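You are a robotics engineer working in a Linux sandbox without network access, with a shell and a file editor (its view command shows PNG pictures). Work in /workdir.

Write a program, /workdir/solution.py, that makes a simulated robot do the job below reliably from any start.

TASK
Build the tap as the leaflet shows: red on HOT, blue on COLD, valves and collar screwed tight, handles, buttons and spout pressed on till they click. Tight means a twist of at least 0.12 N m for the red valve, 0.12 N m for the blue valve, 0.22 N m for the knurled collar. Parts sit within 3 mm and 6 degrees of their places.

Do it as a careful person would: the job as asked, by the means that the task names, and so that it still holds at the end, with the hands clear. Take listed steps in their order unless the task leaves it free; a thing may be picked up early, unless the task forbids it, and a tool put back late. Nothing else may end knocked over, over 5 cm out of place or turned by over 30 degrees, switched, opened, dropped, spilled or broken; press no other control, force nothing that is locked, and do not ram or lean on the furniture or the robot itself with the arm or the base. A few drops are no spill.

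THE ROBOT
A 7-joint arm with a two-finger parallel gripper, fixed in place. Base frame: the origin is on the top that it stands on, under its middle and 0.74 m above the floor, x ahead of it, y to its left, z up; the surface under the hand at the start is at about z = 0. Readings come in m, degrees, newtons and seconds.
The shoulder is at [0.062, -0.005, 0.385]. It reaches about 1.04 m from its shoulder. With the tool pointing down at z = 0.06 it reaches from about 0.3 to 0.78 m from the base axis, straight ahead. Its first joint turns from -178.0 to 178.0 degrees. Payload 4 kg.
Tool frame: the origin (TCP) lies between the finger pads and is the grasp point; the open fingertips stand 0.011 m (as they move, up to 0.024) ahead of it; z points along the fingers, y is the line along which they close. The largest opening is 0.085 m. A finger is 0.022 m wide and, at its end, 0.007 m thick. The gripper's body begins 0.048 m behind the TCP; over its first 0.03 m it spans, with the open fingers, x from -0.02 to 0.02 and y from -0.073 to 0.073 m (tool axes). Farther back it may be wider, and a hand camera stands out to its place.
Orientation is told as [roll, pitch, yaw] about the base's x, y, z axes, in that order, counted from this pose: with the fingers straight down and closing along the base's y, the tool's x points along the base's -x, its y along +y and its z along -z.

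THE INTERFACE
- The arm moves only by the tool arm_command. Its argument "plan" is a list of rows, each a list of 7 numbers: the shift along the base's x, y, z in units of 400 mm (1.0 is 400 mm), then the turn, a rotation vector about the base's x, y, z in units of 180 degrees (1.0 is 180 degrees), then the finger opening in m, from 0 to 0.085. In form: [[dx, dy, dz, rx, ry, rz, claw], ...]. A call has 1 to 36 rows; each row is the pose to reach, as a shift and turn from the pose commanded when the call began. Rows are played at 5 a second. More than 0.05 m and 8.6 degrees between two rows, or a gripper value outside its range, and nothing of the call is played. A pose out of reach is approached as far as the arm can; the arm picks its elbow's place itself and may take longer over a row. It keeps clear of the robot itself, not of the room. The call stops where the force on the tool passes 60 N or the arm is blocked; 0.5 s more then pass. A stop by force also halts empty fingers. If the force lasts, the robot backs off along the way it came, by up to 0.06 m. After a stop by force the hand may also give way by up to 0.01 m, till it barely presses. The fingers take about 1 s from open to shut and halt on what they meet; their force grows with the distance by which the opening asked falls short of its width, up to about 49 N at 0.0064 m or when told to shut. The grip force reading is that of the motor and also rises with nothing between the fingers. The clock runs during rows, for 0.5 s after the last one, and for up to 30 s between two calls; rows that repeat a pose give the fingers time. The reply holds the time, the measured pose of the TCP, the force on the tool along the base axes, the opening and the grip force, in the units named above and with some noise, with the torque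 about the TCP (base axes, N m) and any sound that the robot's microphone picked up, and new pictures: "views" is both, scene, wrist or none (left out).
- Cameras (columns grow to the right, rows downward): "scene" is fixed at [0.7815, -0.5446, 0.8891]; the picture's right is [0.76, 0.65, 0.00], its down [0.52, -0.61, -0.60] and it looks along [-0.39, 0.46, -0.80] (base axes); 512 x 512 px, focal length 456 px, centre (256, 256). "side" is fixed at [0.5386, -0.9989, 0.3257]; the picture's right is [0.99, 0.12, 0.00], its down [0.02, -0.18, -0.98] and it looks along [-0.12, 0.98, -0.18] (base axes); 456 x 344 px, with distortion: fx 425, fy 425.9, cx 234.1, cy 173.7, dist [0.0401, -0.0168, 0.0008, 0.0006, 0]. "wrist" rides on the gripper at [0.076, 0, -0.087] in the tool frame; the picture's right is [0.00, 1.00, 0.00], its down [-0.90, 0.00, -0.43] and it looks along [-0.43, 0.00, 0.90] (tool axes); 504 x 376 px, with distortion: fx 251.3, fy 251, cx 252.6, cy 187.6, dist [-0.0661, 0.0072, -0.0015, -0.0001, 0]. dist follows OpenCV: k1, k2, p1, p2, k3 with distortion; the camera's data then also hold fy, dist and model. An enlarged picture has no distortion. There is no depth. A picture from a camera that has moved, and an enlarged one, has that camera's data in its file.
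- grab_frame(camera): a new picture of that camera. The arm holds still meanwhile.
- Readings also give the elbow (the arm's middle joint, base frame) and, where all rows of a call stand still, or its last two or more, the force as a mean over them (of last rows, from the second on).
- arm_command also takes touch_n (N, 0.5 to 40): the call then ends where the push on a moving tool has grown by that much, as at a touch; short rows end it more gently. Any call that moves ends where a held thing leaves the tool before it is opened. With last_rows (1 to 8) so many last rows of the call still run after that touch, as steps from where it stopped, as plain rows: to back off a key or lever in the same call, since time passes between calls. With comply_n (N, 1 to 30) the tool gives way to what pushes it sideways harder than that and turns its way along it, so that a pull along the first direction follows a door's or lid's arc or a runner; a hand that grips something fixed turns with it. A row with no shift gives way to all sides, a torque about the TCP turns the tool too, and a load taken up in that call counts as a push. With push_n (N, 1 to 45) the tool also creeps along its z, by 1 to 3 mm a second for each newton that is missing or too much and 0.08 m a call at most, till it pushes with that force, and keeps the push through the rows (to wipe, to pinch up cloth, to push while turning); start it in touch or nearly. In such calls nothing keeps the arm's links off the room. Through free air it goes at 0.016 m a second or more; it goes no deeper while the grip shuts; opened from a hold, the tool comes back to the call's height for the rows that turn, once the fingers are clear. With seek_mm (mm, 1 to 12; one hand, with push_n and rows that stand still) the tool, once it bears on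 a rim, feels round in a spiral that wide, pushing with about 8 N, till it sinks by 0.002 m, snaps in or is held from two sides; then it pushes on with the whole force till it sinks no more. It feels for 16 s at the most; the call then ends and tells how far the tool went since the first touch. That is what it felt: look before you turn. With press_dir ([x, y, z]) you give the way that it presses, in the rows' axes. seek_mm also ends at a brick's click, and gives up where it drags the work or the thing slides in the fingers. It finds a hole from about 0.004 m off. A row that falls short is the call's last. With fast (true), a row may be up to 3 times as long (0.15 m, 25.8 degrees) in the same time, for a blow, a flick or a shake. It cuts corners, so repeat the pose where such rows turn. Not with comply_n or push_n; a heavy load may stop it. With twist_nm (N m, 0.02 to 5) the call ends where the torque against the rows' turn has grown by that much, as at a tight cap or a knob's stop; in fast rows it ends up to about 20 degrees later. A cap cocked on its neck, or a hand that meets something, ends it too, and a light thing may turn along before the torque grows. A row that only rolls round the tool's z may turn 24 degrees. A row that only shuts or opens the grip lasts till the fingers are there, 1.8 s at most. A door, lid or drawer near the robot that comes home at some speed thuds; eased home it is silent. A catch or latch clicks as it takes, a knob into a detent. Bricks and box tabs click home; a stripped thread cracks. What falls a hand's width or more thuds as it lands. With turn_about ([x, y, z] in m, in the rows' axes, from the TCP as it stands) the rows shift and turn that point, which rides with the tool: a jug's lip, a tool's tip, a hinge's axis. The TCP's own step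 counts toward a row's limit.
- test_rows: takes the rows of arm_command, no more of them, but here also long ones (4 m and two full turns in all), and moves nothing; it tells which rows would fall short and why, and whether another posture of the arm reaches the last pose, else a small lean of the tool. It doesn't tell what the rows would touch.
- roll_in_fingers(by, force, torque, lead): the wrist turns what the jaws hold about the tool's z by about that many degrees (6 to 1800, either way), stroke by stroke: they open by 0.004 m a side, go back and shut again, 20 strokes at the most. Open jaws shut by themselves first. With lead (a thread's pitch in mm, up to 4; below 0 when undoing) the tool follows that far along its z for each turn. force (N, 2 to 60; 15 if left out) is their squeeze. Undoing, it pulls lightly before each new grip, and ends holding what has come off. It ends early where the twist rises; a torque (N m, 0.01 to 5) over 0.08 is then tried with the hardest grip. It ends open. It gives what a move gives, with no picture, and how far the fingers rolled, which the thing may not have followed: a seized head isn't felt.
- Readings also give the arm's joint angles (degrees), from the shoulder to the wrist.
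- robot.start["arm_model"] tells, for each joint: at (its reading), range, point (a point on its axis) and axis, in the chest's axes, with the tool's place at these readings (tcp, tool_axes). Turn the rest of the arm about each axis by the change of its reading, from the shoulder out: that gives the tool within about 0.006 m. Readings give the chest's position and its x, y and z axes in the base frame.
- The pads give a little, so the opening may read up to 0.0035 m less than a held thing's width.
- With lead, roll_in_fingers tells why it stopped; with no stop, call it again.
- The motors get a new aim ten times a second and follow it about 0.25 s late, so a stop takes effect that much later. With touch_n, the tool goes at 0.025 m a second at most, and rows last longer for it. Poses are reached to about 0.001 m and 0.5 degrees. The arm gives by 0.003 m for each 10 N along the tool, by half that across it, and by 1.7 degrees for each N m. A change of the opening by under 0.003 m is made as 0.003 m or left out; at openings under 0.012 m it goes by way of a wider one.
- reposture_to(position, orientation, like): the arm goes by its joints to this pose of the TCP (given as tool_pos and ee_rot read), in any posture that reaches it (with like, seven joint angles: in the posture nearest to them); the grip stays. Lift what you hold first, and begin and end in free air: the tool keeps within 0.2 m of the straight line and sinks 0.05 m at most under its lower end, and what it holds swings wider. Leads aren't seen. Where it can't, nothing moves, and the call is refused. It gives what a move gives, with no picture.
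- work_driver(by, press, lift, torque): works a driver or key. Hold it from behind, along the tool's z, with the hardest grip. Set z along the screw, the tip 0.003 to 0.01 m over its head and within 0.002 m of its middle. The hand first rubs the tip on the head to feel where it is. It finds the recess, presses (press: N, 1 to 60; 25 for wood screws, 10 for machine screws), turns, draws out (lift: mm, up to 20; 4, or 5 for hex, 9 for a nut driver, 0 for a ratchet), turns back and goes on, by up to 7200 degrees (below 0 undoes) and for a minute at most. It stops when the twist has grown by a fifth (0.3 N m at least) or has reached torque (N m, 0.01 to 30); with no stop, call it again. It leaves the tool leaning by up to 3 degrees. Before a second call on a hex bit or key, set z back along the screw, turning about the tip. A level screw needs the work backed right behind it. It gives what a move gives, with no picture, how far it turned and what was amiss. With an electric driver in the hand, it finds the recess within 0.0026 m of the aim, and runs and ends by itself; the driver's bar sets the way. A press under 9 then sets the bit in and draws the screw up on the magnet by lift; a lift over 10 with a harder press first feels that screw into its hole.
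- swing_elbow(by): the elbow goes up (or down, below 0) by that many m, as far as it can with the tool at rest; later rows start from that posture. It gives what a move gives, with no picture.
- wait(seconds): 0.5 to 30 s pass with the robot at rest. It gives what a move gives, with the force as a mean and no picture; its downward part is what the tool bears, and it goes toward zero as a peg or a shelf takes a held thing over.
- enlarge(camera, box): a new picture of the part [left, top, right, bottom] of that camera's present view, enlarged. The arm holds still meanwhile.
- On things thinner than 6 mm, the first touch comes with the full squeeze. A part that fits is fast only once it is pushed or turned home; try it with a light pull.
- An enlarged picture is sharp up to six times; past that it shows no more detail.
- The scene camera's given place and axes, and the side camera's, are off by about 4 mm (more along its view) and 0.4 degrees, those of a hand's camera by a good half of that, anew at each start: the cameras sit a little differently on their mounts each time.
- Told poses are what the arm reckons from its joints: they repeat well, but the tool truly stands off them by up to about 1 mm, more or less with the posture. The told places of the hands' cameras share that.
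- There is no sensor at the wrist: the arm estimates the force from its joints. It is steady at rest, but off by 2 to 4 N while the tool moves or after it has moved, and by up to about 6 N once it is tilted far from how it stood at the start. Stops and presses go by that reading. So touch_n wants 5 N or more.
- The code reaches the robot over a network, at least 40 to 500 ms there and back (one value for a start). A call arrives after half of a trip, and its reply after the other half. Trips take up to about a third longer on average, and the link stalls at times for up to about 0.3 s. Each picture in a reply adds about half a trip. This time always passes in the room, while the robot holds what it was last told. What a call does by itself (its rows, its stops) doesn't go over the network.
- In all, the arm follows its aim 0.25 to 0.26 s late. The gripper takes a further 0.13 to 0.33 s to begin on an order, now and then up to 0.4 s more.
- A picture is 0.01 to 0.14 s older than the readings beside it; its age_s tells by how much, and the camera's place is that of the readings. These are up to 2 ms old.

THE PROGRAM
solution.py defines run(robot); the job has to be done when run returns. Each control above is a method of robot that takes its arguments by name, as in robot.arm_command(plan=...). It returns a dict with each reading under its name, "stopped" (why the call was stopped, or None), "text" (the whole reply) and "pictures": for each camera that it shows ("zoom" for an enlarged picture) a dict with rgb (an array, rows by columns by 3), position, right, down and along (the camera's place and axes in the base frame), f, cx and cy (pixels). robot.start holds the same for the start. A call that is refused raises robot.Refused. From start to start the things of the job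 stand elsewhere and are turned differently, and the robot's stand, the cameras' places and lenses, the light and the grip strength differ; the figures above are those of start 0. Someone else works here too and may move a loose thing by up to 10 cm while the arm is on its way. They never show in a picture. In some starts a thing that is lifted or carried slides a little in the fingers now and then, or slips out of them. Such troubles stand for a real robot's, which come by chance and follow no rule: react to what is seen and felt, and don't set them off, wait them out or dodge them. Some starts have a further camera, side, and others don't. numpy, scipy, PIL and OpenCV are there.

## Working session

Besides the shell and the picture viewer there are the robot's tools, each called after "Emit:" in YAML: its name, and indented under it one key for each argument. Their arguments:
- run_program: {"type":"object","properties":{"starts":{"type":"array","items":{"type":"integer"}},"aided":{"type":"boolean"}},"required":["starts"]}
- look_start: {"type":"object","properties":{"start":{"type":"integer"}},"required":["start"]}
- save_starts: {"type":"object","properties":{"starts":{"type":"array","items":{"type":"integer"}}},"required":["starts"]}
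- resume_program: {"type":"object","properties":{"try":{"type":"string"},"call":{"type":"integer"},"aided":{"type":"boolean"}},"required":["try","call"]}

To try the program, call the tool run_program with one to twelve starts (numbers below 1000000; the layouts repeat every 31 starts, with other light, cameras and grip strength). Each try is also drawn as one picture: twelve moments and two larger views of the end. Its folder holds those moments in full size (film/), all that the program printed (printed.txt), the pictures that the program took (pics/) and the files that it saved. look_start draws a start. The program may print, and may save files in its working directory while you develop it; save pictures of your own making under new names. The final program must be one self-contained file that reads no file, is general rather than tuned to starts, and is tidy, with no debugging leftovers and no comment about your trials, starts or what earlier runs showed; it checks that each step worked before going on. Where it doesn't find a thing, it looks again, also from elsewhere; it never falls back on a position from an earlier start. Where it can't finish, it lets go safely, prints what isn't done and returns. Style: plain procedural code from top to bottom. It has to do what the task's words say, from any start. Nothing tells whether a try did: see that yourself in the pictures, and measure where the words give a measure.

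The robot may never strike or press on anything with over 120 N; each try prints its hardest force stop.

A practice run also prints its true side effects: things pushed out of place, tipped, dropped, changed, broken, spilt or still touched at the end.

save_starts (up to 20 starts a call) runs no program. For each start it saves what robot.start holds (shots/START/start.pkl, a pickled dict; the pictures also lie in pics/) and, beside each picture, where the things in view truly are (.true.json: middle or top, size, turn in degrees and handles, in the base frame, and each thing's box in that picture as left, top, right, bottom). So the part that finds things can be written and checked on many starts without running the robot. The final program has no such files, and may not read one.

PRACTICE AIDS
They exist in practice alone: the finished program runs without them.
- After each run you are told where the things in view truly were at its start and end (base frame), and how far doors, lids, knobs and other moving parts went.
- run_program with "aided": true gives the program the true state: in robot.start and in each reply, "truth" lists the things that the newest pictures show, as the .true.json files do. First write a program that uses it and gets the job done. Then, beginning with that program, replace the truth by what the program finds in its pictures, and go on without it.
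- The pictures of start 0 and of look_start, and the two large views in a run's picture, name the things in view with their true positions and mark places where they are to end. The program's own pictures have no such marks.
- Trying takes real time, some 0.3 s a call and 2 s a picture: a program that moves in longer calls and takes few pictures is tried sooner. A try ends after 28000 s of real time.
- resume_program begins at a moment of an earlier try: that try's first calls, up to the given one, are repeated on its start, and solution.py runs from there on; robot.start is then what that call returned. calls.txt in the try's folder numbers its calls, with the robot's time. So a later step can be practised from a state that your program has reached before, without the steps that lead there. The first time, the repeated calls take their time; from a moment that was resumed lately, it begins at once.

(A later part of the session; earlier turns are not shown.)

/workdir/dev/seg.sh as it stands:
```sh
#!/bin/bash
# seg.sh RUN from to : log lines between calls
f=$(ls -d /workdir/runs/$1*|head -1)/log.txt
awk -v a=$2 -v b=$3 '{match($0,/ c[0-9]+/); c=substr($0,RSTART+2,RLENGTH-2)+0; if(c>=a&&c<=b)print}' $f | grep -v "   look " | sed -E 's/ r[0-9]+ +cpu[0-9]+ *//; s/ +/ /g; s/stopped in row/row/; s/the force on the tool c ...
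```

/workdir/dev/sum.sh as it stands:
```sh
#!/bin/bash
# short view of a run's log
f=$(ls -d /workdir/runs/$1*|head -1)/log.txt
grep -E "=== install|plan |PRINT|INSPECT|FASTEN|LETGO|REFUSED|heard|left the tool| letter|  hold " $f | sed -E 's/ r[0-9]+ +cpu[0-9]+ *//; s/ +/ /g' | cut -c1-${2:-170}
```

```bash
cd /workdir && ls runs | tail -4 && dev/sum.sh 025_start0 200
```

```text
023_start2
024_start2
025_start0
025_start1
[ 71 c50 ] === install red valve on HOT
[ 71 c50 ] plan red valve on HOT tool (-164.3 -30.5 29.3 | yaw -16.6 tilt 17.3) camup -0.26 width 0.056 open 0.066 J [-11. 43. 0. 133. -71. 18. 19.] detour
[ 96 c55 ] plan red valve on HOT tool (-165.5 -31.8 31.2 | yaw -17.0 tilt 17.6) camup -0.26 width 0.056 open 0.066 J [-12. 43. 0. 134. -75. 18. 23.] detour
[ 127 c64 ] hold before [ 5.1 -28. 18.4] [-0.001 1. -0.002]
[ 127 c65 ] hold [ 4.4 -28. 19.3] [-0. 1. -0.001]
[ 131 c67 ] LETGO red valve on HOT (171.5 -281.8 16.1 | yaw -49.5 tilt 99.3)
[ 141 c76 ] plan red valve on HOT tool (144.4 -304.9 29.4 | yaw 40.3 tilt 29.9) camup 0.50 width 0.0277 open 0.0437 J [-64. 50. 0. 115. 88. -26. -32.] 
[ 176 c93 ] hold before [25.3 -0. 38.1] [-0.792 0.004 -0.61 ]
[ 176 c94 ] hold [25.2 0.8 36.7] [-0.791 -0.012 -0.612]
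[ 181 c96 ] LETGO red valve on HOT (-90.5 -1.2 54.7 | yaw 29.9 tilt 0.0)
[ 193 c103] INSPECT red valve on HOT (-90.1 0.1 55.9 | yaw 30.1 tilt 0.4)
[ 309 c110] FASTEN red valve on HOT True (-90.1 0.1 49.6 | yaw 30.1 tilt 0.4)
[ 311 c113] INSPECT red valve on HOT (-89.8 -0.3 50.9 | yaw 30.4 tilt 0.4)
[ 311 c113] === install blue valve on COLD
[ 311 c113] plan blue valve on COLD tool (-327.4 73.7 26.6 | yaw 26.3 tilt 0.2) camup -0.00 width 0.0277 open 0.0437 J [ 40. 42. 0. 126. -0. 12. -58.] detour
[ 348 c127] hold before [-32.9 0. 13.5] [ 1. -0.001 -0.003]
[ 348 c128] hold [-33.4 -0.7 14. ] [ 1. -0.002 -0.027]
[ 353 c130] LETGO blue valve on COLD (125.2 -312.5 12.6 | yaw 116.5 tilt 89.8)
[ 362 c138] plan blue valve on COLD tool (162.3 -294.1 28.4 | yaw 26.6 tilt 30.1) camup -0.50 width 0.0277 open 0.0437 J [-41. 71. 0. 53. 11. 85. 19.] 
[ 378 c146] . arm_c 3 (161.7 -294.4 83.3 | yaw 26.6 tilt 29.7) w0.0 F [ 1.1 -0.4 -1.1] J [-41 70 1 53 10 84 19] >> stopped in row 3: the held thing left the tool; the commanded pose is now the measure
[ 378 c146] PRINT blue valve on COLD: stopped in row 3: the held thing left the tool; the commanded pose is now the measured one
[ 378 c146] PRINT blue valve on COLD: it slipped out of the fingers
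[ 385 c152] plan blue valve on COLD tool (178.7 -285.8 28.2 | yaw 26.5 tilt 30.1) camup -0.50 width 0.0277 open 0.0437 J [-41. 73. 0. 46. 11. 89. 19.] 
[ 414 c167] hold before [-27.3 -0. 34.2] [ 0.863 -0.002 -0.505]
[ 414 c168] hold [-27.8 0.8 35. ] [ 0.858 -0.004 -0.514]
[ 420 c170] LETGO blue valve on COLD (89.8 -0.6 55.8 | yaw -134.9 tilt 0.3)
[ 432 c178] INSPECT blue valve on COLD (89.8 0.2 55.8 | yaw -134.7 tilt 0.4)
[ 548 c185] FASTEN blue valve on COLD True (89.8 0.2 51.3 | yaw -134.7 tilt 0.4)
[ 550 c188] INSPECT blue valve on COLD (90.0 -0.0 50.5 | yaw -134.9 tilt 0.4)
[ 550 c188] === install shroud on HOT
[ 550 c188] plan shroud on HOT tool (8.9 -123.2 28.2 | yaw -2.6 tilt 15.1) camup -0.26 width 0.037 open 0.053 J [-27. 49. 0. 102. -8. 43. -14.] 
[ 568 c199] hold before [ 2.3 0. 28.3] [-0.257 0.002 -0.966]
[ 568 c200] hold [ 2.1 -0.8 28. ] [-0.263 -0.003 -0.965]
[ 578 c203] LETGO shroud on HOT (-90.1 -0.9 69.7 | yaw 45.1 tilt 0.1)
[ 583 c207] INSPECT shroud on HOT (-89.5 -0.1 69.5 | yaw 45.3 tilt 0.4)
[ 583 c207] FASTEN shroud on HOT True (-89.5 -0.1 69.5 | yaw 45.3 tilt 0.4)
[ 585 c209] INSPECT shroud on HOT (-89.5 -0.1 69.5 | yaw 44.8 tilt 0.3)
[ 585 c209] === install shroud on COLD
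[ 585 c209] plan shroud on COLD tool (-113.3 -183.4 28.2 | yaw 57.5 tilt 15.1) camup -0.26 width 0.037 open 0.053 J [-17. 43. 0. 130. 19. 22. 11.] 
[ 604 c220] hold before [ 2.5 0. 28. ] [-0.253 0. -0.967]
[ 604 c221] hold [ 2.2 -0.5 28.5] [-0.259 -0.001 -0.966]
[ 629 c224] LETGO shroud on COLD (89.4 -1.6 68.0 | yaw 73.9 tilt 1.3)
[ 636 c229] INSPECT shroud on COLD (90.0 -1.7 68.6 | yaw 74.3 tilt 0.4)
[ 636 c229] FASTEN shroud on COLD True (90.0 -1.7 68.6 | yaw 74.3 tilt 0.4)
[ 638 c231] INSPECT shroud on COLD (90.1 -1.4 69.1 | yaw 74.7 tilt 0.5)
[ 638 c231] === install red handle on HOT
[ 638 c231] plan red handle on HOT tool (252.1 59.2 25.1 | yaw 71.1 tilt 0.1) camup -0.00 width 0.058 open 0.07400000000000001 J [-17. 73. 0. 39. -0. 68. 43.] 
[ 662 c244] hold before [-0.4 0. 24.5] [ 0.002 0.001 -1. ]
[ 662 c245] hold [-0.4 -0.3 24.3] [-0.005 -0.004 -1. ]
[ 667 c247] LETGO red handle on HOT (-90.2 -0.2 94.7 | yaw 90.0 tilt 0.1)
[ 673 c252] INSPECT red handle on HOT (-89.8 -0.0 94.5 | yaw 90.1 tilt 0.3)
[ 685 c257] . arm_c 12 (-89.7 -0.3 140.3 | yaw 90.2 tilt 0.1) w0.0 F [-5.7 0.1 23. ] J [ -1 35 -1 119 1 27 44] {'push_n': 25, 'press_dir': [0, 0, -1]} >> heard: snap
[ 687 c258] FASTEN red handle on HOT True (-89.8 -0.0 95.1 | yaw 90.1 tilt 0.3)
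[ 690 c261] INSPECT red handle on HOT (-90.2 -0.0 93.5 | yaw 90.0 tilt 0.2)
[ 690 c261] === install blue handle on COLD
[ 690 c261] plan blue handle on COLD tool (169.3 -131.9 25.1 | yaw 67.9 tilt 0.1) camup 0.00 width 0.058 open 0.07400000000000001 J [-30. 54. 0. 86. -0. 40. 53.] 
[ 709 c272] hold before [ 0.3 0. 24.3] [ 0.002 0.001 -1. ]
[ 709 c273] hold [ 0.8 -0. 24.1] [-0.005 0.002 -1. ]
[ 716 c276] LETGO blue handle on COLD (90.3 0.5 94.9 | yaw 89.8 tilt 0.2)
[ 721 c280] INSPECT blue handle on COLD (90.4 0.5 94.8 | yaw 89.9 tilt 0.2)
[ 738 c287] . arm_c 12 (90.3 0.7 140.1 | yaw 90.1 tilt 0.1) w0.0 F [-7.3 3.5 35. ] J [-14 46 -1 90 1 44 58] {'push_n': 35, 'press_dir': [0, 0, -1]} >> heard: snap
[ 739 c288] FASTEN blue handle on COLD True (90.4 0.5 94.6 | yaw 89.9 tilt 0.2)
[ 742 c291] INSPECT blue handle on COLD (90.1 0.1 92.9 | yaw 89.9 tilt 0.1)
[ 742 c291] === install red button on HOT
[ 742 c291] plan red button on HOT tool (-107.6 94.1 32.2 | yaw 153.3 tilt 15.0) camup -0.26 width 0.019 open 0.035 J [ 21. 47. 0. 109. 32. 29. 58.] 
[ 749 c295] letter (-6, np.float32(0.96973795))
[ 763 c303] hold before [ 5.1 0. 31.5] [-0.254 0.002 -0.967]
[ 763 c304] letter (0, np.float32(0.9370457))
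[ 763 c304] hold [ 4.8 0.5 32.3] [-0.239 0.001 -0.971]
[ 768 c306] LETGO red button on HOT (-89.3 -0.4 113.3 | yaw -0.0 tilt 0.1)
[ 774 c311] letter (175, np.float32(0.9623264))
[ 774 c311] INSPECT red button on HOT (-90.2 0.4 111.8 | yaw -4.9 tilt 0.2)
[ 781 c314] letter (-179, np.float32(0.9597583))
[ 781 c314] INSPECT red button on HOT (-90.5 0.1 111.7 | yaw -4.2 tilt 0.2)
[ 787 c317] letter (179, np.float32(0.9702973))
[ 787 c317] INSPECT red button on HOT (-90.5 -0.0 111.8 | yaw -4.7 tilt 0.3)
[ 787 c317] PRINT red button on HOT: it does not sit right
[ 787 c317] plan red button on HOT tool (-88.5 -2.7 142.9 | yaw 130.4 tilt 15.0) camup 0.26 width 0.019 open 0.035 J [-12. 29. 0. 117. -24. 39. 117.] 
[ 794 c321] letter (177, np.float32(0.97042066))
[ 803 c327] hold before [-4.6 0. 31.4] [ 0.254 0.001 -0.967]
[ 803 c328] letter (0, np.float32(0.95255756))
[ 803 c328] hold [-4.7 0.7 32. ] [ 0.258 0.006 -0.966]
[ 808 c330] LETGO red button on HOT (-90.2 -0.4 112.7 | yaw -0.2 tilt 0.2)
[ 814 c335] letter (-180, np.float32(0.96502155))
[ 814 c335] INSPECT red button on HOT (-89.9 0.1 111.2 | yaw -0.3 tilt 0.3)
[ 822 c338] . arm_c 12 (-89.4 0.1 150.9 | yaw 134.7 tilt 0.1) w0.0 F [-2.6 0.5 13.4] J [ 6 33 9 119 -11 29 100] {'push_n': 15, 'press_dir': [0, 0, -1]} >> heard: snap
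[ 824 c339] FASTEN red button on HOT True (-89.9 0.1 111.7 | yaw -0.3 tilt 0.3)
[ 827 c342] letter (-180, np.float32(0.9620311))
[ 827 c342] INSPECT red button on HOT (-90.4 0.4 111.0 | yaw -0.2 tilt 0.2)
[ 827 c342] === install blue button on COLD
[ 827 c342] plan blue button on COLD tool (187.7 -36.5 32.0 | yaw 114.2 tilt 15.0) camup 0.26 width 0.019 open 0.035 J [-30. 60. 0. 72. -19. 52. 111.] 
[ 835 c346] letter (-174, np.float32(0.9481294))
[ 864 c357] hold before [-5. -0. 31.2] [ 0.259 -0.002 -0.966]
[ 864 c358] letter (2, np.float32(0.9280724))
[ 864 c358] hold [-7.4 0.2 30.4] [ 0.26 0.013 -0.966]
[ 868 c360] hold before [-7.4 0.2 30.4] [ 0.26 0.013 -0.966]
[ 868 c361] letter (0, np.float32(0.9269482))
[ 868 c361] hold [-7.8 0.5 30.8] [ 0.258 0.019 -0.966]
[ 873 c363] LETGO blue button on COLD (90.0 0.1 112.7 | yaw 0.2 tilt 0.1)
[ 879 c368] letter (0, np.float32(0.9500097))
[ 879 c368] INSPECT blue button on COLD (90.0 -0.5 112.0 | yaw 0.0 tilt 0.2)
[ 887 c371] . arm_c 12 (89.9 -0.3 150.9 | yaw -116.0 tilt 0.2) w0.0 F [-4.5 1.4 16.1] J [ -15 46 -2 89 2 46 -149] {'push_n': 15, 'press_dir': [0, 0, -1]} >> heard: snap
[ 888 c372] FASTEN blue button on COLD True (90.0 -0.5 111.4 | yaw 0.0 tilt 0.2)
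[ 891 c375] letter (0, np.float32(0.95012945))
[ 891 c375] INSPECT blue button on COLD (89.6 -0.6 111.0 | yaw 0.1 tilt 0.3)
[ 891 c375] === install liner
[ 891 c375] plan liner tool (-19.6 -213.6 48.3 | yaw -116.6 tilt 15.0) camup 0.26 width 0.032 open 0.048 J [ -26. 43. 0. 117. 19. 33. -152.] 
[ 906 c383] . arm_c 3 (-20.5 -213.5 102.1 | yaw -109.9 tilt 14.2) w0.0 F [ 1.3 0.7 -0.8] J [ -23 42 3 119 18 30 -146] >> stopped in row 3: the held thing left the tool; the commanded pose is now the m
[ 906 c383] PRINT liner: stopped in row 3: the held thing left the tool; the commanded pose is now the measured one
[ 906 c383] PRINT liner: it slipped out of the fingers
[ 909 c386] plan liner tool (7.3 -174.5 24.0 | yaw 65.3 tilt 60.0) camup 0.87 width 0.032 open 0.048 J [ -75. 70. 0. 128. -94. 60. -160.] detour
[ 951 c402] hold before [12.9 0. 6.3] [-0.87 0.003 0.494]
[ 951 c403] hold [11.9 -0. 6.6] [-0.873 0.004 0.487]
[ 956 c405] LETGO liner (156.6 -214.4 12.7 | yaw 160.0 tilt 76.9)
[ 971 c417] plan liner tool (140.0 -187.8 38.5 | yaw 113.4 tilt 30.0) camup -0.50 width 0.032 open 0.048 J [-18. 53. 0. 98. 48. 42. 46.] 
[ 996 c428] . repos 0 (215.7 -133.8 158.2 | yaw 102.3 tilt 29.0) w0.0 F [ 0.1 -0.4 0.4] J [-27 42 -1 106 69 12 20] >> heard: thud | stopped: the held thing left the tool; the commanded pose is now the
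[ 996 c428] PRINT liner: the held thing left the tool; the commanded pose is now the measured one
[ 996 c428] PRINT liner: it slipped out of the fingers
[1020 c445] plan liner tool (374.9 -121.7 37.0 | yaw 45.1 tilt 30.0) camup 0.50 width 0.032 open 0.048 J [-42. 65. 0. 64. -38. 33. 71.] 
[1049 c459] hold before [14.6 -0. 37.1] [-0.795 0.002 -0.607]
[1049 c460] hold [14.6 -0. 37.1] [-0.795 0.002 -0.607]
[1049 c460] PRINT liner: it cannot be made out between the fingers
[1052 c462] hold before [14.6 -0. 37.1] [-0.795 0.002 -0.607]
[1052 c463] hold [14.6 -0. 37.1] [-0.795 0.002 -0.607]
[1052 c463] PRINT liner: it cannot be made out between the fingers
[1055 c465] hold before [14.6 -0. 37.1] [-0.795 0.002 -0.607]
[1055 c466] hold [14.6 -0. 37.1] [-0.795 0.002 -0.607]
[1055 c466] PRINT liner: it cannot be made out between the fingers
[1055 c466] PRINT liner: there is no room to put it down
[1055 c466] PRINT liner: there is no room to put it down
[1055 c466] PRINT liner: there is no room to put it down
[1055 c466] PRINT liner: there is no room to put it down
[1055 c466] PRINT liner: there is no room to put it down
[1055 c466] PRINT liner: there is no room to put it down
[1060 c467] LETGO liner (0.2 0.2 80.4 | yaw -0.2 tilt 0.2)
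[1065 c470] PRINT Not done: liner, collar, spout
[1065 c470] PRINT real 846
```

View /workdir/runs/025_start0/film.png

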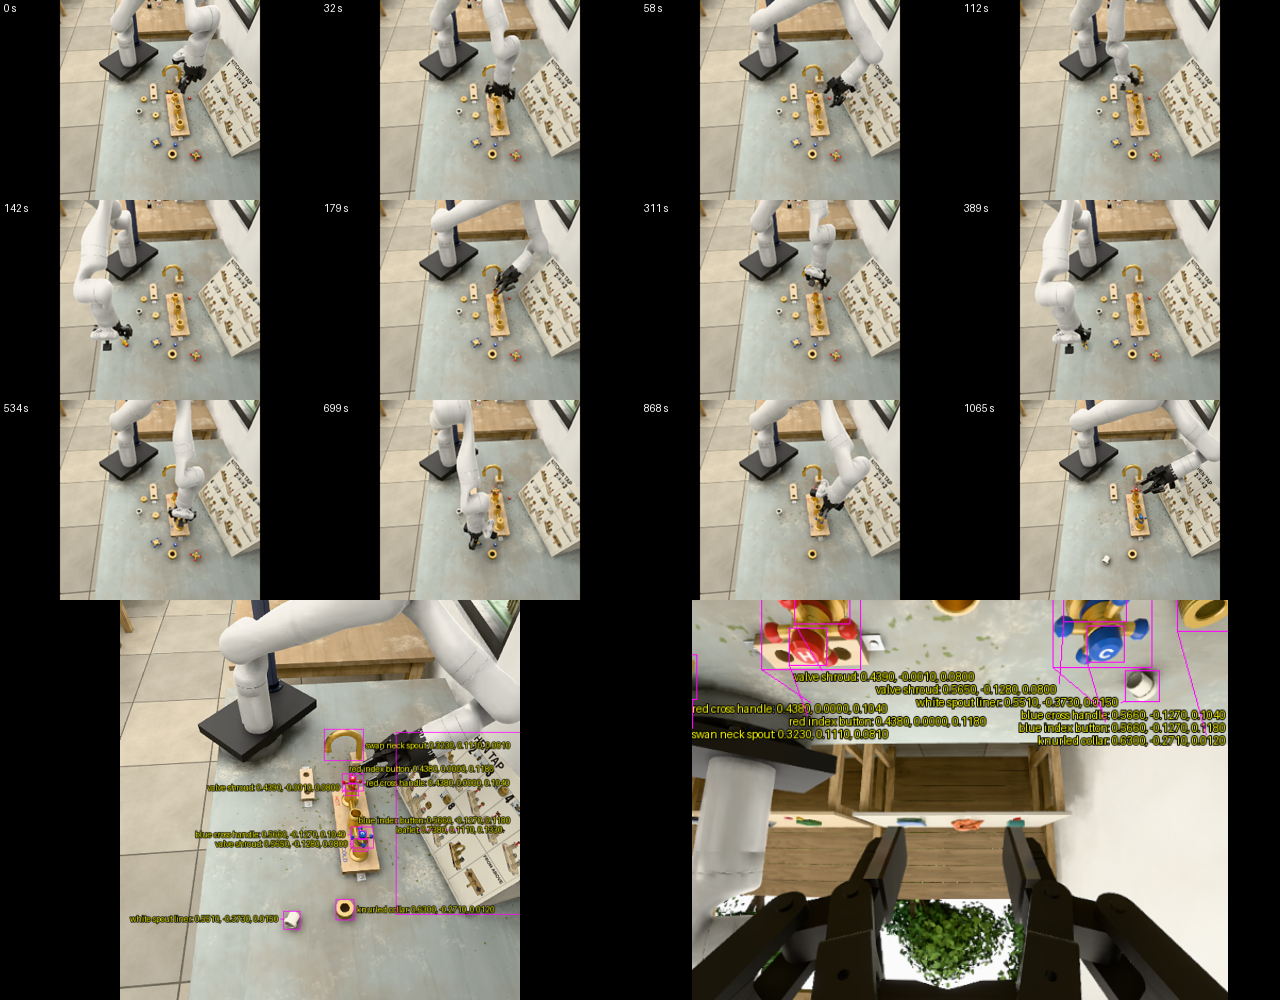

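```bash
cd /workdir && dev/seg.sh 025_start0 375 470 230
```

```text
[ 891 c375] fit #152 c375 edges 0.59 moved [0.5 0.3 0. ] [0. 0. 0.]
[ 891 c375] fit #153 c375 edges 0.86 moved [ 0.1 0.5 -0.4] [-0. 0. 0.]
[ 891 c375] like wrist blue button on COLD 0.86 (89.7 -0.1 111.0 | yaw 0.1 tilt 0.3)
[ 891 c375] fit #154 c375 edges 0.83 moved [-0.1 0.4 -3. ] [-0.1 0.1 0.6]
[ 891 c375] like wrist blue button on COLD 0.83 (89.6 -0.3 111.4 | yaw 0.7 tilt 0.3)
[ 891 c375] fit #155 c375 edges 0.85 moved [0.4 0.6 2.1] [-0.1 -0. 0. ]
[ 891 c375] like wrist blue button on COLD 0.85 (89.9 0.1 110.5 | yaw 0.1 tilt 0.2)
[ 891 c375] letter (0, np.float32(0.95012945))
[ 891 c375] INSPECT blue button on COLD (89.6 -0.6 111.0 | yaw 0.1 tilt 0.3)
[ 891 c375] === end blue button on COLD True
[ 891 c375] === install liner
[ 891 c375] plan liner tool (-19.6 -213.6 48.3 | yaw -116.6 tilt 15.0) camup 0.26 width 0.032 open 0.048 J [ -26. 43. 0. 117. 19. 33. -152.] 
[ 895 c376] . arm_c 1 (90.5 -0.3 176.9 | yaw -116.0 tilt 0.1) w47.3 F [ 0.8 -0.1 1.6] J [ -15 43 -1 88 1 49 -148] 
[ 898 c377] . repos 0 (-19.8 -212.7 103.7 | yaw -116.6 tilt 14.8) w47.3 F [1.3 0.8 0.5] J [ -24 42 4 117 15 32 -148] 
[ 899 c378] . arm_c 1 (-20.1 -213.6 103.4 | yaw -116.6 tilt 14.9) w47.3 F [1.3 0.7 0.2] J [ -24 42 4 117 15 32 -148] 
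[ 899 c378] TRUE white spout liner [ -21.4 -218.1 17. ] yaw 21 tilt 0
[ 899 c379] fit #156 c379 edges 0.80 moved [ 0.8 0.4 -1.1] [-0.1 -0.7 0.9]
[ 899 c379] like wrist liner 0.80 (-21.4 -216.1 -0.3 | yaw 55.1 tilt 0.3)
[ 901 c380] . arm_c 1 (-20.4 -213.2 77.6 | yaw -109.6 tilt 14.4) w47.3 F [ 1. 0.9 -0.6] J [ -23 46 4 118 18 26 -146] 
[ 903 c381] . arm_c 7 (-20.3 -213.4 47.4 | yaw -109.8 tilt 14.3) w47.3 F [1.3 0.5 1.5] J [ -22 50 6 119 18 22 -147] {'touch_n': 12} 
[ 905 c382] . arm_c 1 (-20.3 -213.4 47.8 | yaw -109.8 tilt 14.3) w31.2 F [1.4 0.5 2.1] J [ -22 50 6 119 18 22 -147] 
[ 906 c383] . arm_c 3 (-20.5 -213.5 102.1 | yaw -109.9 tilt 14.2) w0.0 F [ 1.3 0.7 -0.8] J [ -23 42 3 119 18 30 -146] >> row 3: the held thing left the tool; the commanded pose is now the measured one
[ 906 c383] PRINT liner: row 3: the held thing left the tool; the commanded pose is now the measured one
[ 906 c383] PRINT liner: it slipped out of the fingers
[ 909 c384] . arm_c 1 (-20.1 -213.3 101.8 | yaw -109.8 tilt 14.3) w85.0 F [ 1.2 0.9 -0.7] J [ -23 42 3 119 18 30 -146] 
[ 909 c386] fit #157 c386 edges 0.80 moved [ 0.2 0.3 -0.2] [ 0.3 0.3 -0.1]
[ 909 c386] like scene liner 0.80 (12.2 -163.7 32.0 | yaw 51.1 tilt 179.5)
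[ 909 c386] find_in scene missing: []
[ 909 c386] plan liner tool (7.3 -174.5 24.0 | yaw 65.3 tilt 60.0) camup 0.87 width 0.032 open 0.048 J [ -75. 70. 0. 128. -94. 60. -160.] detour
[ 920 c387] . arm_c 1 (-20.1 -213.3 101.8 | yaw -109.8 tilt 14.3) w48.5 F [ 1.3 0.8 -0.6] J [ -23 42 3 119 18 30 -146] 
[ 924 c388] . repos 0 (-163.7 -159.7 82.6 | yaw 172.1 tilt 43.5) w48.5 F [-0.7 -0.1 0. ] J [ -48 56 3 124 -39 46 -151] 
[ 928 c389] . repos 0 (7.7 -173.7 79.7 | yaw 65.1 tilt 59.7) w48.5 F [ 1.9 -0.8 0.1] J [ -74 69 1 129 -94 60 -160] 
[ 929 c390] . arm_c 1 (7.6 -174.9 78.7 | yaw 65.2 tilt 59.7) w48.5 F [ 1.1 -0.1 -0.1] J [ -74 69 1 128 -94 60 -160] 
[ 929 c391] fit #158 c391 edges 0.77 moved [-0.2 -0.2 -0.7] [ 0. -0.7 0.5]
[ 929 c391] like wrist liner 0.77 (12.1 -163.3 31.3 | yaw 57.6 tilt 179.6)
[ 931 c392] . arm_c 1 (8.8 -174.5 53.1 | yaw 71.8 tilt 60.8) w48.5 F [ 0.7 -0.4 0.2] J [ -73 73 2 121 -86 61 -164] 
[ 933 c393] . arm_c 6 (8.3 -174.4 22.9 | yaw 71.7 tilt 60.8) w48.5 F [ 0.9 -1.1 2.1] J [ -73 78 2 118 -88 61 -162] {'touch_n': 12} 
[ 935 c394] . arm_c 1 (8.4 -174.5 23.2 | yaw 71.7 tilt 60.8) w31.2 F [ 0.9 -1.2 2.5] J [ -73 77 2 118 -88 61 -162] 
[ 937 c395] . arm_c 3 (9.0 -174.6 78.9 | yaw 71.8 tilt 60.7) w31.2 F [-0.3 -3.6 -1. ] J [ -74 69 2 123 -85 61 -166] 
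[ 939 c396] . repos 0 (34.4 -172.3 80.2 | yaw 131.2 tilt 62.0) w31.2 F [ 0.6 -1.6 0. ] J [ -71 68 1 114 -77 62 -145] 
[ 941 c397] . repos 0 (56.4 -170.9 80.1 | yaw 161.4 tilt 61.7) w31.2 F [ 1.6 -1.2 0.5] J [ -69 68 0 105 -68 64 -123] 
[ 943 c398] . repos 0 (76.2 -174.7 79.7 | yaw -176.3 tilt 59.6) w31.2 F [ 0.4 -2.4 -0.2] J [ -66 68 1 97 -61 67 -100] 
[ 946 c399] . repos 0 (98.3 -182.4 79.0 | yaw -150.9 tilt 55.4) w31.2 F [ 3.1 -1.9 0.8] J [-63 68 1 88 -53 69 -79] 
[ 948 c400] . repos 0 (123.8 -193.7 78.4 | yaw -113.8 tilt 49.6) w31.2 F [ 1.9 -0.3 0.6] J [-61 68 0 79 -44 71 -57] 
[ 950 c401] . repos 0 (154.8 -208.5 82.2 | yaw -69.2 tilt 42.7) w31.2 F [-0.8 0.1 1.2] J [-58 68 -1 70 -36 73 -36] 
[ 951 c402] . arm_c 1 (153.7 -209.4 81.8 | yaw -69.3 tilt 42.8) w31.2 F [ 1.2 -0.6 2. ] J [-59 68 -1 70 -36 73 -36] 
[ 951 c402] hold before [12.9 0. 6.3] [-0.87 0.003 0.494]
[ 951 c402] TRUE white spout liner [ 150.4 -201.3 73.8] yaw -125 tilt 76
[ 951 c403] fit #159 c403 edges 0.72 moved [0.4 0.8 0.5] [ 0.4 -0.2 0. ]
[ 951 c403] like wrist liner 0.72 (155.2 -213.4 68.9 | yaw 158.9 tilt 76.3)
[ 951 c403] hold [11.9 -0. 6.6] [-0.873 0.004 0.487]
[ 953 c404] . arm_c 2 (154.2 -210.2 41.2 | yaw -69.1 tilt 42.3) w31.2 F [ 1.2 -1.3 2.5] J [-58 72 0 68 -36 70 -34] 
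[ 956 c405] . arm_c 10 (155.0 -210.4 25.6 | yaw -69.1 tilt 42.2) w31.2 F [ 1. -1.2 2. ] J [-58 74 0 67 -36 70 -34] {'touch_n': 6} >> row 10: TOUCH
[ 956 c405] LETGO liner (156.6 -214.4 12.7 | yaw 160.0 tilt 76.9)
[ 958 c406] . arm_c 1 (154.0 -210.4 25.7 | yaw -69.1 tilt 42.2) w46.7 F [ 0.8 -0.9 1.7] J [-58 74 0 68 -36 69 -34] 
[ 959 c407] . arm_c 3 (153.6 -210.3 80.2 | yaw -69.1 tilt 42.1) w46.7 F [ 0.5 -1.3 -1.1] J [-58 68 0 70 -36 72 -36] 
[ 961 c408] . arm_c 1 (154.0 -209.6 80.6 | yaw -69.1 tilt 42.2) w84.8 F [-0.1 -0.8 -1.8] J [-58 68 0 70 -36 72 -36] 
[ 961 c408] TRUE white spout liner [ 144.7 -204.1 15.9] yaw 214 tilt 82
[ 961 c409] TRUE white spout liner [ 144.7 -204.1 15.9] yaw 214 tilt 82
[ 961 c410] fit #160 c410 edges 0.10 moved [-0.3 -1.1 -0.1] [-0.1 -0.2 -0. ]
[ 961 c410] like scene liner 0.10 (-640.4 -133.7 1.5 | yaw 39.2 tilt 0.2)
[ 961 c410] TRUE white spout liner [ 144.7 -204.1 15.9] yaw 214 tilt 82
[ 961 c411] fit #161 c411 edges 0.10 moved [0.7 0.8 0. ] [ 0. 0.1 -0.8]
[ 961 c411] like scene liner 0.10 (-661.0 -123.1 14.4 | yaw 140.4 tilt 82.1)
[ 961 c411] TRUE white spout liner [ 144.7 -204.1 15.9] yaw 214 tilt 82
[ 961 c412] fit #162 c412 edges 0.13 moved [-1.5 -0.4 0.1] [-0. 0. -0.3]
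[ 961 c412] like scene liner 0.13 (-438.6 -138.0 14.3 | yaw -141.2 tilt 82.0)
[ 961 c412] TRUE white spout liner [ 144.7 -204.1 15.9] yaw 214 tilt 82
[ 961 c413] fit #163 c413 edges 0.08 moved [ 0.9 -0.3 -0.2] [0. 0. 0.]
[ 961 c413] like scene liner 0.08 (-639.2 -99.8 32.6 | yaw 42.2 tilt 179.9)
[ 961 c413] find_in scene missing: ['liner']
[ 970 c414] . repos 0 (205.4 -190.8 185.3 | yaw 8.0 tilt 0.1) w84.8 F [0.6 0.4 0.2] J [-36 47 1 77 -1 56 1] 
[ 971 c415] . arm_c 1 (205.2 -191.7 185.2 | yaw 7.9 tilt 0.1) w84.8 F [1.5 0.6 0.5] J [-37 47 1 77 -1 56 1] 
[ 971 c415] TRUE white spout liner [ 144.7 -204.1 15.9] yaw 214 tilt 82
[ 971 c416] TRUE white spout liner [ 144.7 -204.1 15.9] yaw 214 tilt 82
[ 971 c417] fit #164 c417 edges 0.71 moved [ 0.8 -0.7 0.3] [-0.1 0.1 -0.8]
[ 971 c417] like wrist liner 0.54 (152.4 -216.5 13.9 | yaw -156.6 tilt 82.1)
[ 971 c417] find_in wrist missing: []
[ 971 c417] plan liner tool (140.0 -187.8 38.5 | yaw 113.4 tilt 30.0) camup -0.50 width 0.032 open 0.048 J [-18. 53. 0. 98. 48. 42. 46.] 
[ 977 c418] . arm_c 1 (205.2 -191.6 185.2 | yaw 7.9 tilt 0.1) w48.0 F [1.5 0.4 0.6] J [-37 47 1 77 -1 56 1] 
[ 981 c419] . repos 0 (139.9 -186.9 93.4 | yaw 113.7 tilt 30.1) w48.0 F [ 1.2 -0.4 2. ] J [-18 54 1 97 47 42 47] 
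[ 982 c420] . arm_c 1 (140.0 -188.1 93.7 | yaw 113.6 tilt 30.0) w48.0 F [ 1.8 -0.6 2.4] J [-18 53 1 98 47 42 47] 
[ 982 c420] TRUE white spout liner [ 144.7 -204.1 15.9] yaw 214 tilt 82
[ 982 c421] fit #165 c421 edges 0.67 moved [-0.2 -1.5 -2. ] [-0.5 0.1 -0.1]
[ 982 c421] like wrist liner 0.67 (151.6 -217.1 12.1 | yaw -156.7 tilt 82.6)
[ 984 c422] . arm_c 1 (139.6 -187.9 66.8 | yaw 113.4 tilt 30.7) w48.0 F [0.6 0.4 0.1] J [-16 57 2 97 49 39 43] 
[ 986 c423] . arm_c 7 (139.2 -188.1 36.3 | yaw 113.4 tilt 30.7) w48.0 F [0. 1.5 2.2] J [-15 61 4 97 50 36 41] {'touch_n': 12} 
[ 988 c424] . arm_c 1 (139.1 -188.4 36.3 | yaw 113.4 tilt 30.7) w31.5 F [0.1 1.5 2.3] J [-15 60 4 97 50 36 41] 
[ 990 c425] . arm_c 3 (139.0 -188.6 91.7 | yaw 113.4 tilt 30.6) w31.5 F [-0.7 1.2 -3.2] J [-17 54 2 98 48 41 46] 
[ 991 c426] . arm_c 2 (139.1 -188.8 131.7 | yaw 113.4 tilt 30.6) w31.5 F [1.9 0. 0.2] J [-18 49 0 98 46 45 49] 
[ 994 c427] . repos 0 (208.4 -152.3 147.9 | yaw 102.8 tilt 27.9) w31.5 F [ 0.9 1.1 -0.1] J [-24 44 1 104 61 19 29] 
[ 996 c428] . repos 0 (215.7 -133.8 158.2 | yaw 102.3 tilt 29.0) w0.0 F [ 0.1 -0.4 0.4] J [-27 42 -1 106 69 12 20] >> heard: thud | stopped: the held thing left the tool; the commanded pose is now the measured one
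[ 996 c428] PRINT liner: the held thing left the tool; the commanded pose is now the measured one
[ 996 c428] PRINT liner: it slipped out of the fingers
[ 998 c429] . arm_c 1 (215.4 -133.4 157.2 | yaw 102.3 tilt 28.9) w85.0 F [-0.1 -0.9 1.6] J [-27 42 -1 106 69 12 19] 
[ 998 c429] TRUE white spout liner [365.4 12.2 15.6] yaw 74 tilt 82
[ 998 c430] TRUE white spout liner [ 382.7 -110.8 15.6] yaw 13 tilt 82
[ 998 c431] fit #166 c431 edges 0.02 moved [0.1 0.5 0. ] [ 0.1 -0.1 0.3]
[ 998 c431] like scene liner 0.02 (354.7 -0.2 13.4 | yaw 174.5 tilt 81.9)
[ 998 c431] TRUE white spout liner [ 384.2 -112.2 15.6] yaw -18 tilt 82
[ 998 c432] fit #167 c432 edges 0.17 moved [0.2 0.5 0. ] [ 0.2 -0.2 -0.4]
[ 998 c432] like scene liner 0.17 (-347.6 -413.6 14.3 | yaw 5.8 tilt 82.3)
[ 998 c432] find_in scene missing: ['liner']
[1004 c433] . repos 0 (283.7 -199.6 174.7 | yaw 50.9 tilt 25.7) w85.0 F [ 0.2 -0.4 -0.7] J [-30 50 -1 81 36 40 9] 
[1007 c434] . repos 0 (268.6 -119.9 184.8 | yaw 13.4 tilt 0.1) w85.0 F [ 0.3 -1.9 -0.1] J [-32 57 0 55 0 68 0] 
[1008 c435] . arm_c 1 (268.6 -119.6 185.3 | yaw 13.4 tilt 0.1) w85.0 F [ 0.3 -1.7 -0.2] J [-32 57 0 56 0 68 0] 
[1008 c435] TRUE white spout liner [ 384.2 -112.2 15.6] yaw -18 tilt 82
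[1008 c436] TRUE white spout liner [ 384.2 -112.2 15.6] yaw -18 tilt 82
[1008 c437] fit #168 c437 edges 0.71 moved [ 0.6 0.8 -0.2] [-0. -0.5 0. ]
[1008 c437] like wrist liner 0.29 (396.2 -99.9 13.3 | yaw -44.8 tilt 82.4)
[1008 c437] TRUE white spout liner [ 384.2 -112.2 15.6] yaw -18 tilt 82
[1008 c438] fit #169 c438 edges 0.00 moved [0. 0. 0.] [0. 0. 0.]
[1008 c438] like wrist liner 0.00 (-250.3 -34.9 32.4 | yaw 42.2 tilt 179.9)
[1008 c438] find_in wrist missing: ['liner']
[1008 c438] TRUE white spout liner [ 384.2 -112.2 15.6] yaw -18 tilt 82
[1008 c439] TRUE white spout liner [ 384.2 -112.2 15.6] yaw -18 tilt 82
[1008 c440] fit #170 c440 edges 0.73 moved [-0.2 -0.4 0.5] [-0.1 -1. -0.2]
[1008 c440] like scene liner 0.45 (396.6 -101.0 14.1 | yaw -45.0 tilt 82.9)
[1008 c440] TRUE white spout liner [ 384.2 -112.2 15.6] yaw -18 tilt 82
[1008 c441] fit #171 c441 edges 0.24 moved [ 0.8 -0.4 -0.1] [-0.5 0.5 -1. ]
[1008 c441] like scene liner 0.20 (-342.1 -414.2 13.8 | yaw -0.8 tilt 81.3)
[1008 c441] find_in scene missing: ['liner']
[1018 c442] . repos 0 (358.1 -195.8 310.6 | yaw 5.8 tilt 15.1) w85.0 F [ 1.5 0.6 -1. ] J [-38 51 2 47 -2 67 1] 
[1020 c443] . arm_c 1 (357.0 -196.6 310.2 | yaw 5.9 tilt 15.0) w85.0 F [ 1.9 0.1 -0.7] J [-39 51 2 47 -2 67 1] 
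[1020 c443] TRUE white spout liner [ 384.2 -112.2 15.6] yaw -18 tilt 82
[1020 c444] TRUE white spout liner [ 384.2 -112.2 15.6] yaw -18 tilt 82
[1020 c445] fit #172 c445 edges 0.73 moved [-0.1 0.4 -0.9] [ 0. -0.5 -0. ]
[1020 c445] like wrist liner 0.57 (396.9 -99.5 12.6 | yaw -44.8 tilt 82.5)
[1020 c445] find_in wrist missing: []
[1020 c445] plan liner tool (374.9 -121.7 37.0 | yaw 45.1 tilt 30.0) camup 0.50 width 0.032 open 0.048 J [-42. 65. 0. 64. -38. 33. 71.] 
[1024 c446] . arm_c 1 (357.1 -196.6 310.4 | yaw 5.9 tilt 15.0) w48.5 F [ 1.9 0.3 -0.7] J [-39 51 2 47 -2 67 1] 
[1029 c447] . repos 0 (375.1 -120.5 92.0 | yaw 45.0 tilt 29.8) w48.5 F [ 1.4 -1.2 0.3] J [-42 65 -2 64 -35 32 68] 
[1030 c448] . arm_c 1 (375.3 -121.4 92.8 | yaw 45.0 tilt 29.8) w48.5 F [ 1.7 -0.7 0.7] J [-42 65 -2 64 -35 32 69] 
[1030 c448] TRUE white spout liner [ 384.2 -112.2 15.6] yaw -18 tilt 82
[1030 c449] fit #173 c449 edges 0.85 moved [ 0.1 -0.1 0.1] [-0.1 0.1 -0.1]
[1030 c449] like wrist liner 0.76 (396.2 -99.7 12.7 | yaw -44.9 tilt 82.4)
[1032 c450] . arm_c 1 (374.0 -122.2 67.8 | yaw 45.0 tilt 29.8) w48.5 F [2.5 1.4 1. ] J [-43 68 -3 64 -35 30 70] 
[1034 c451] . arm_c 7 (374.4 -122.2 37.3 | yaw 45.0 tilt 29.8) w48.5 F [ 0.8 -0.6 1.6] J [-44 71 -4 63 -35 28 72] {'touch_n': 12} 
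[1036 c452] . arm_c 1 (374.5 -122.0 37.7 | yaw 45.0 tilt 29.8) w30.7 F [ 0.7 -0.5 1.6] J [-44 71 -4 63 -35 28 72] 
[1038 c453] . arm_c 3 (373.4 -121.7 91.3 | yaw 45.0 tilt 29.8) w30.7 F [-0.5 -1.4 0.4] J [-42 65 -1 65 -36 32 70] 
[1039 c454] . arm_c 1 (372.8 -121.9 129.8 | yaw 45.0 tilt 29.8) w30.7 F [ 0.6 -2.8 0.6] J [-42 62 0 65 -35 35 67] 
[1043 c455] . repos 0 (157.5 50.3 227.5 | yaw 76.4 tilt 4.1) w30.7 F [ 1.4 -1.8 -0.8] J [-15 50 0 62 -4 69 48] 
[1045 c456] . repos 0 (58.6 34.6 198.6 | yaw 86.2 tilt 25.9) w30.7 F [ 0.8 -0.1 0.8] J [-2 56 1 60 11 87 39] 
[1047 c457] . repos 0 (-0.7 21.6 226.3 | yaw 89.4 tilt 52.7) w30.7 F [ 1.3 0.4 -1.5] J [ 11 63 0 58 27 105 29] 
[1049 c458] . arm_c 3 (0.7 20.8 145.5 | yaw 89.3 tilt 52.6) w30.7 F [1.5 0.3 0.3] J [11 70 1 57 26 99 26] 
[1049 c458] TRUE white spout liner [ -0. 0.5 128.9] yaw 75 tilt 2
[1049 c459] hold before [14.6 -0. 37.1] [-0.795 0.002 -0.607]
[1049 c459] TRUE white spout liner [ -0. 0.5 128.9] yaw 75 tilt 2
[1049 c460] fit #175 c460 edges 0.72 moved [-0.8 -0.5 1. ] [ 0.5 -0.8 -0.1]
[1049 c460] like wrist liner 0.15 (0.6 -0.5 112.4 | yaw -0.3 tilt 1.0)
[1049 c460] fit #177 c460 edges 0.65 moved [ 7.2 7.5 -0.8] [ 4.4 -5.6 -0.3]
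[1049 c460] like wrist liner 0.15 (0.6 -0.1 113.4 | yaw -0.7 tilt 3.1)
[1049 c460] hold [14.6 -0. 37.1] [-0.795 0.002 -0.607]
[1049 c460] PRINT liner: it cannot be made out between the fingers
[1052 c461] . arm_c 1 (0.5 20.6 145.7 | yaw 89.4 tilt 52.5) w30.7 F [1.1 0.4 0.3] J [11 70 1 57 26 98 26] 
[1052 c461] TRUE white spout liner [ -0. 0.5 128.9] yaw 75 tilt 2
[1052 c462] hold before [14.6 -0. 37.1] [-0.795 0.002 -0.607]
[1052 c462] TRUE white spout liner [ -0. 0.5 128.9] yaw 75 tilt 2
[1052 c463] fit #179 c463 edges 0.77 moved [-0.8 -0.8 0.8] [ 0.2 -0.9 -0.1]
[1052 c463] like wrist liner 0.15 (0.6 -0.9 112.4 | yaw -0.3 tilt 1.0)
[1052 c463] fit #181 c463 edges 0.69 moved [ 4.3 4.5 -0.4] [ 4.1 -5.7 -0.4]
[1052 c463] like wrist liner 0.15 (0.6 -0.3 113.3 | yaw -0.7 tilt 3.1)
[1052 c463] hold [14.6 -0. 37.1] [-0.795 0.002 -0.607]
[1052 c463] PRINT liner: it cannot be made out between the fingers
[1055 c464] . arm_c 1 (0.5 20.6 145.7 | yaw 89.4 tilt 52.5) w30.7 F [1.1 0.4 0.3] J [11 70 1 57 26 98 26] 
[1055 c464] TRUE white spout liner [ -0. 0.5 128.9] yaw 75 tilt 2
[1055 c465] hold before [14.6 -0. 37.1] [-0.795 0.002 -0.607]
[1055 c465] TRUE white spout liner [ -0. 0.5 128.9] yaw 75 tilt 2
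[1055 c466] fit #183 c466 edges 0.75 moved [-0.6 -0.6 0.9] [ 0.3 -0.9 -0. ]
[1055 c466] like wrist liner 0.15 (0.6 -0.6 112.5 | yaw -0.3 tilt 1.1)
[1055 c466] fit #185 c466 edges 0.69 moved [ 4.6 4.7 -0.4] [ 4.2 -5.6 -0.4]
[1055 c466] like wrist liner 0.15 (0.5 0.1 113.4 | yaw -0.7 tilt 3.1)
[1055 c466] hold [14.6 -0. 37.1] [-0.795 0.002 -0.607]
[1055 c466] PRINT liner: it cannot be made out between the fingers
[1055 c466] PRINT liner: there is no room to put it down
[1055 c466] PRINT liner: there is no room to put it down
[1055 c466] PRINT liner: there is no room to put it down
[1055 c466] PRINT liner: there is no room to put it down
[1055 c466] PRINT liner: there is no room to put it down
[1055 c466] PRINT liner: there is no room to put it down
[1055 c466] === end liner False
[1060 c467] . arm_c 15 (0.2 20.8 114.5 | yaw 89.4 tilt 52.5) w30.7 F [1.2 0.9 1.5] J [11 74 1 56 26 97 25] {'touch_n': 6} >> row 5: TOUCH
[1060 c467] LETGO liner (0.2 0.2 80.4 | yaw -0.2 tilt 0.2)
[1062 c468] . arm_c 1 (0.2 20.8 114.4 | yaw 89.4 tilt 52.6) w46.7 F [1.5 0.9 0.5] J [11 74 1 56 26 97 25] 
[1063 c469] . arm_c 3 (0.2 20.1 170.2 | yaw 89.5 tilt 52.5) w46.7 F [ 2.1 2.3 -0.6] J [ 11 68 1 58 26 100 27] 
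[1065 c470] . arm_c 3 (-0.3 20.1 250.3 | yaw 89.4 tilt 52.4) w46.7 F [ 1.1 1.6 -1. ] J [ 12 61 1 58 27 106 31] 
[1065 c470] PRINT Not done: liner, collar, spout
[1065 c470] PRINT real 846
```

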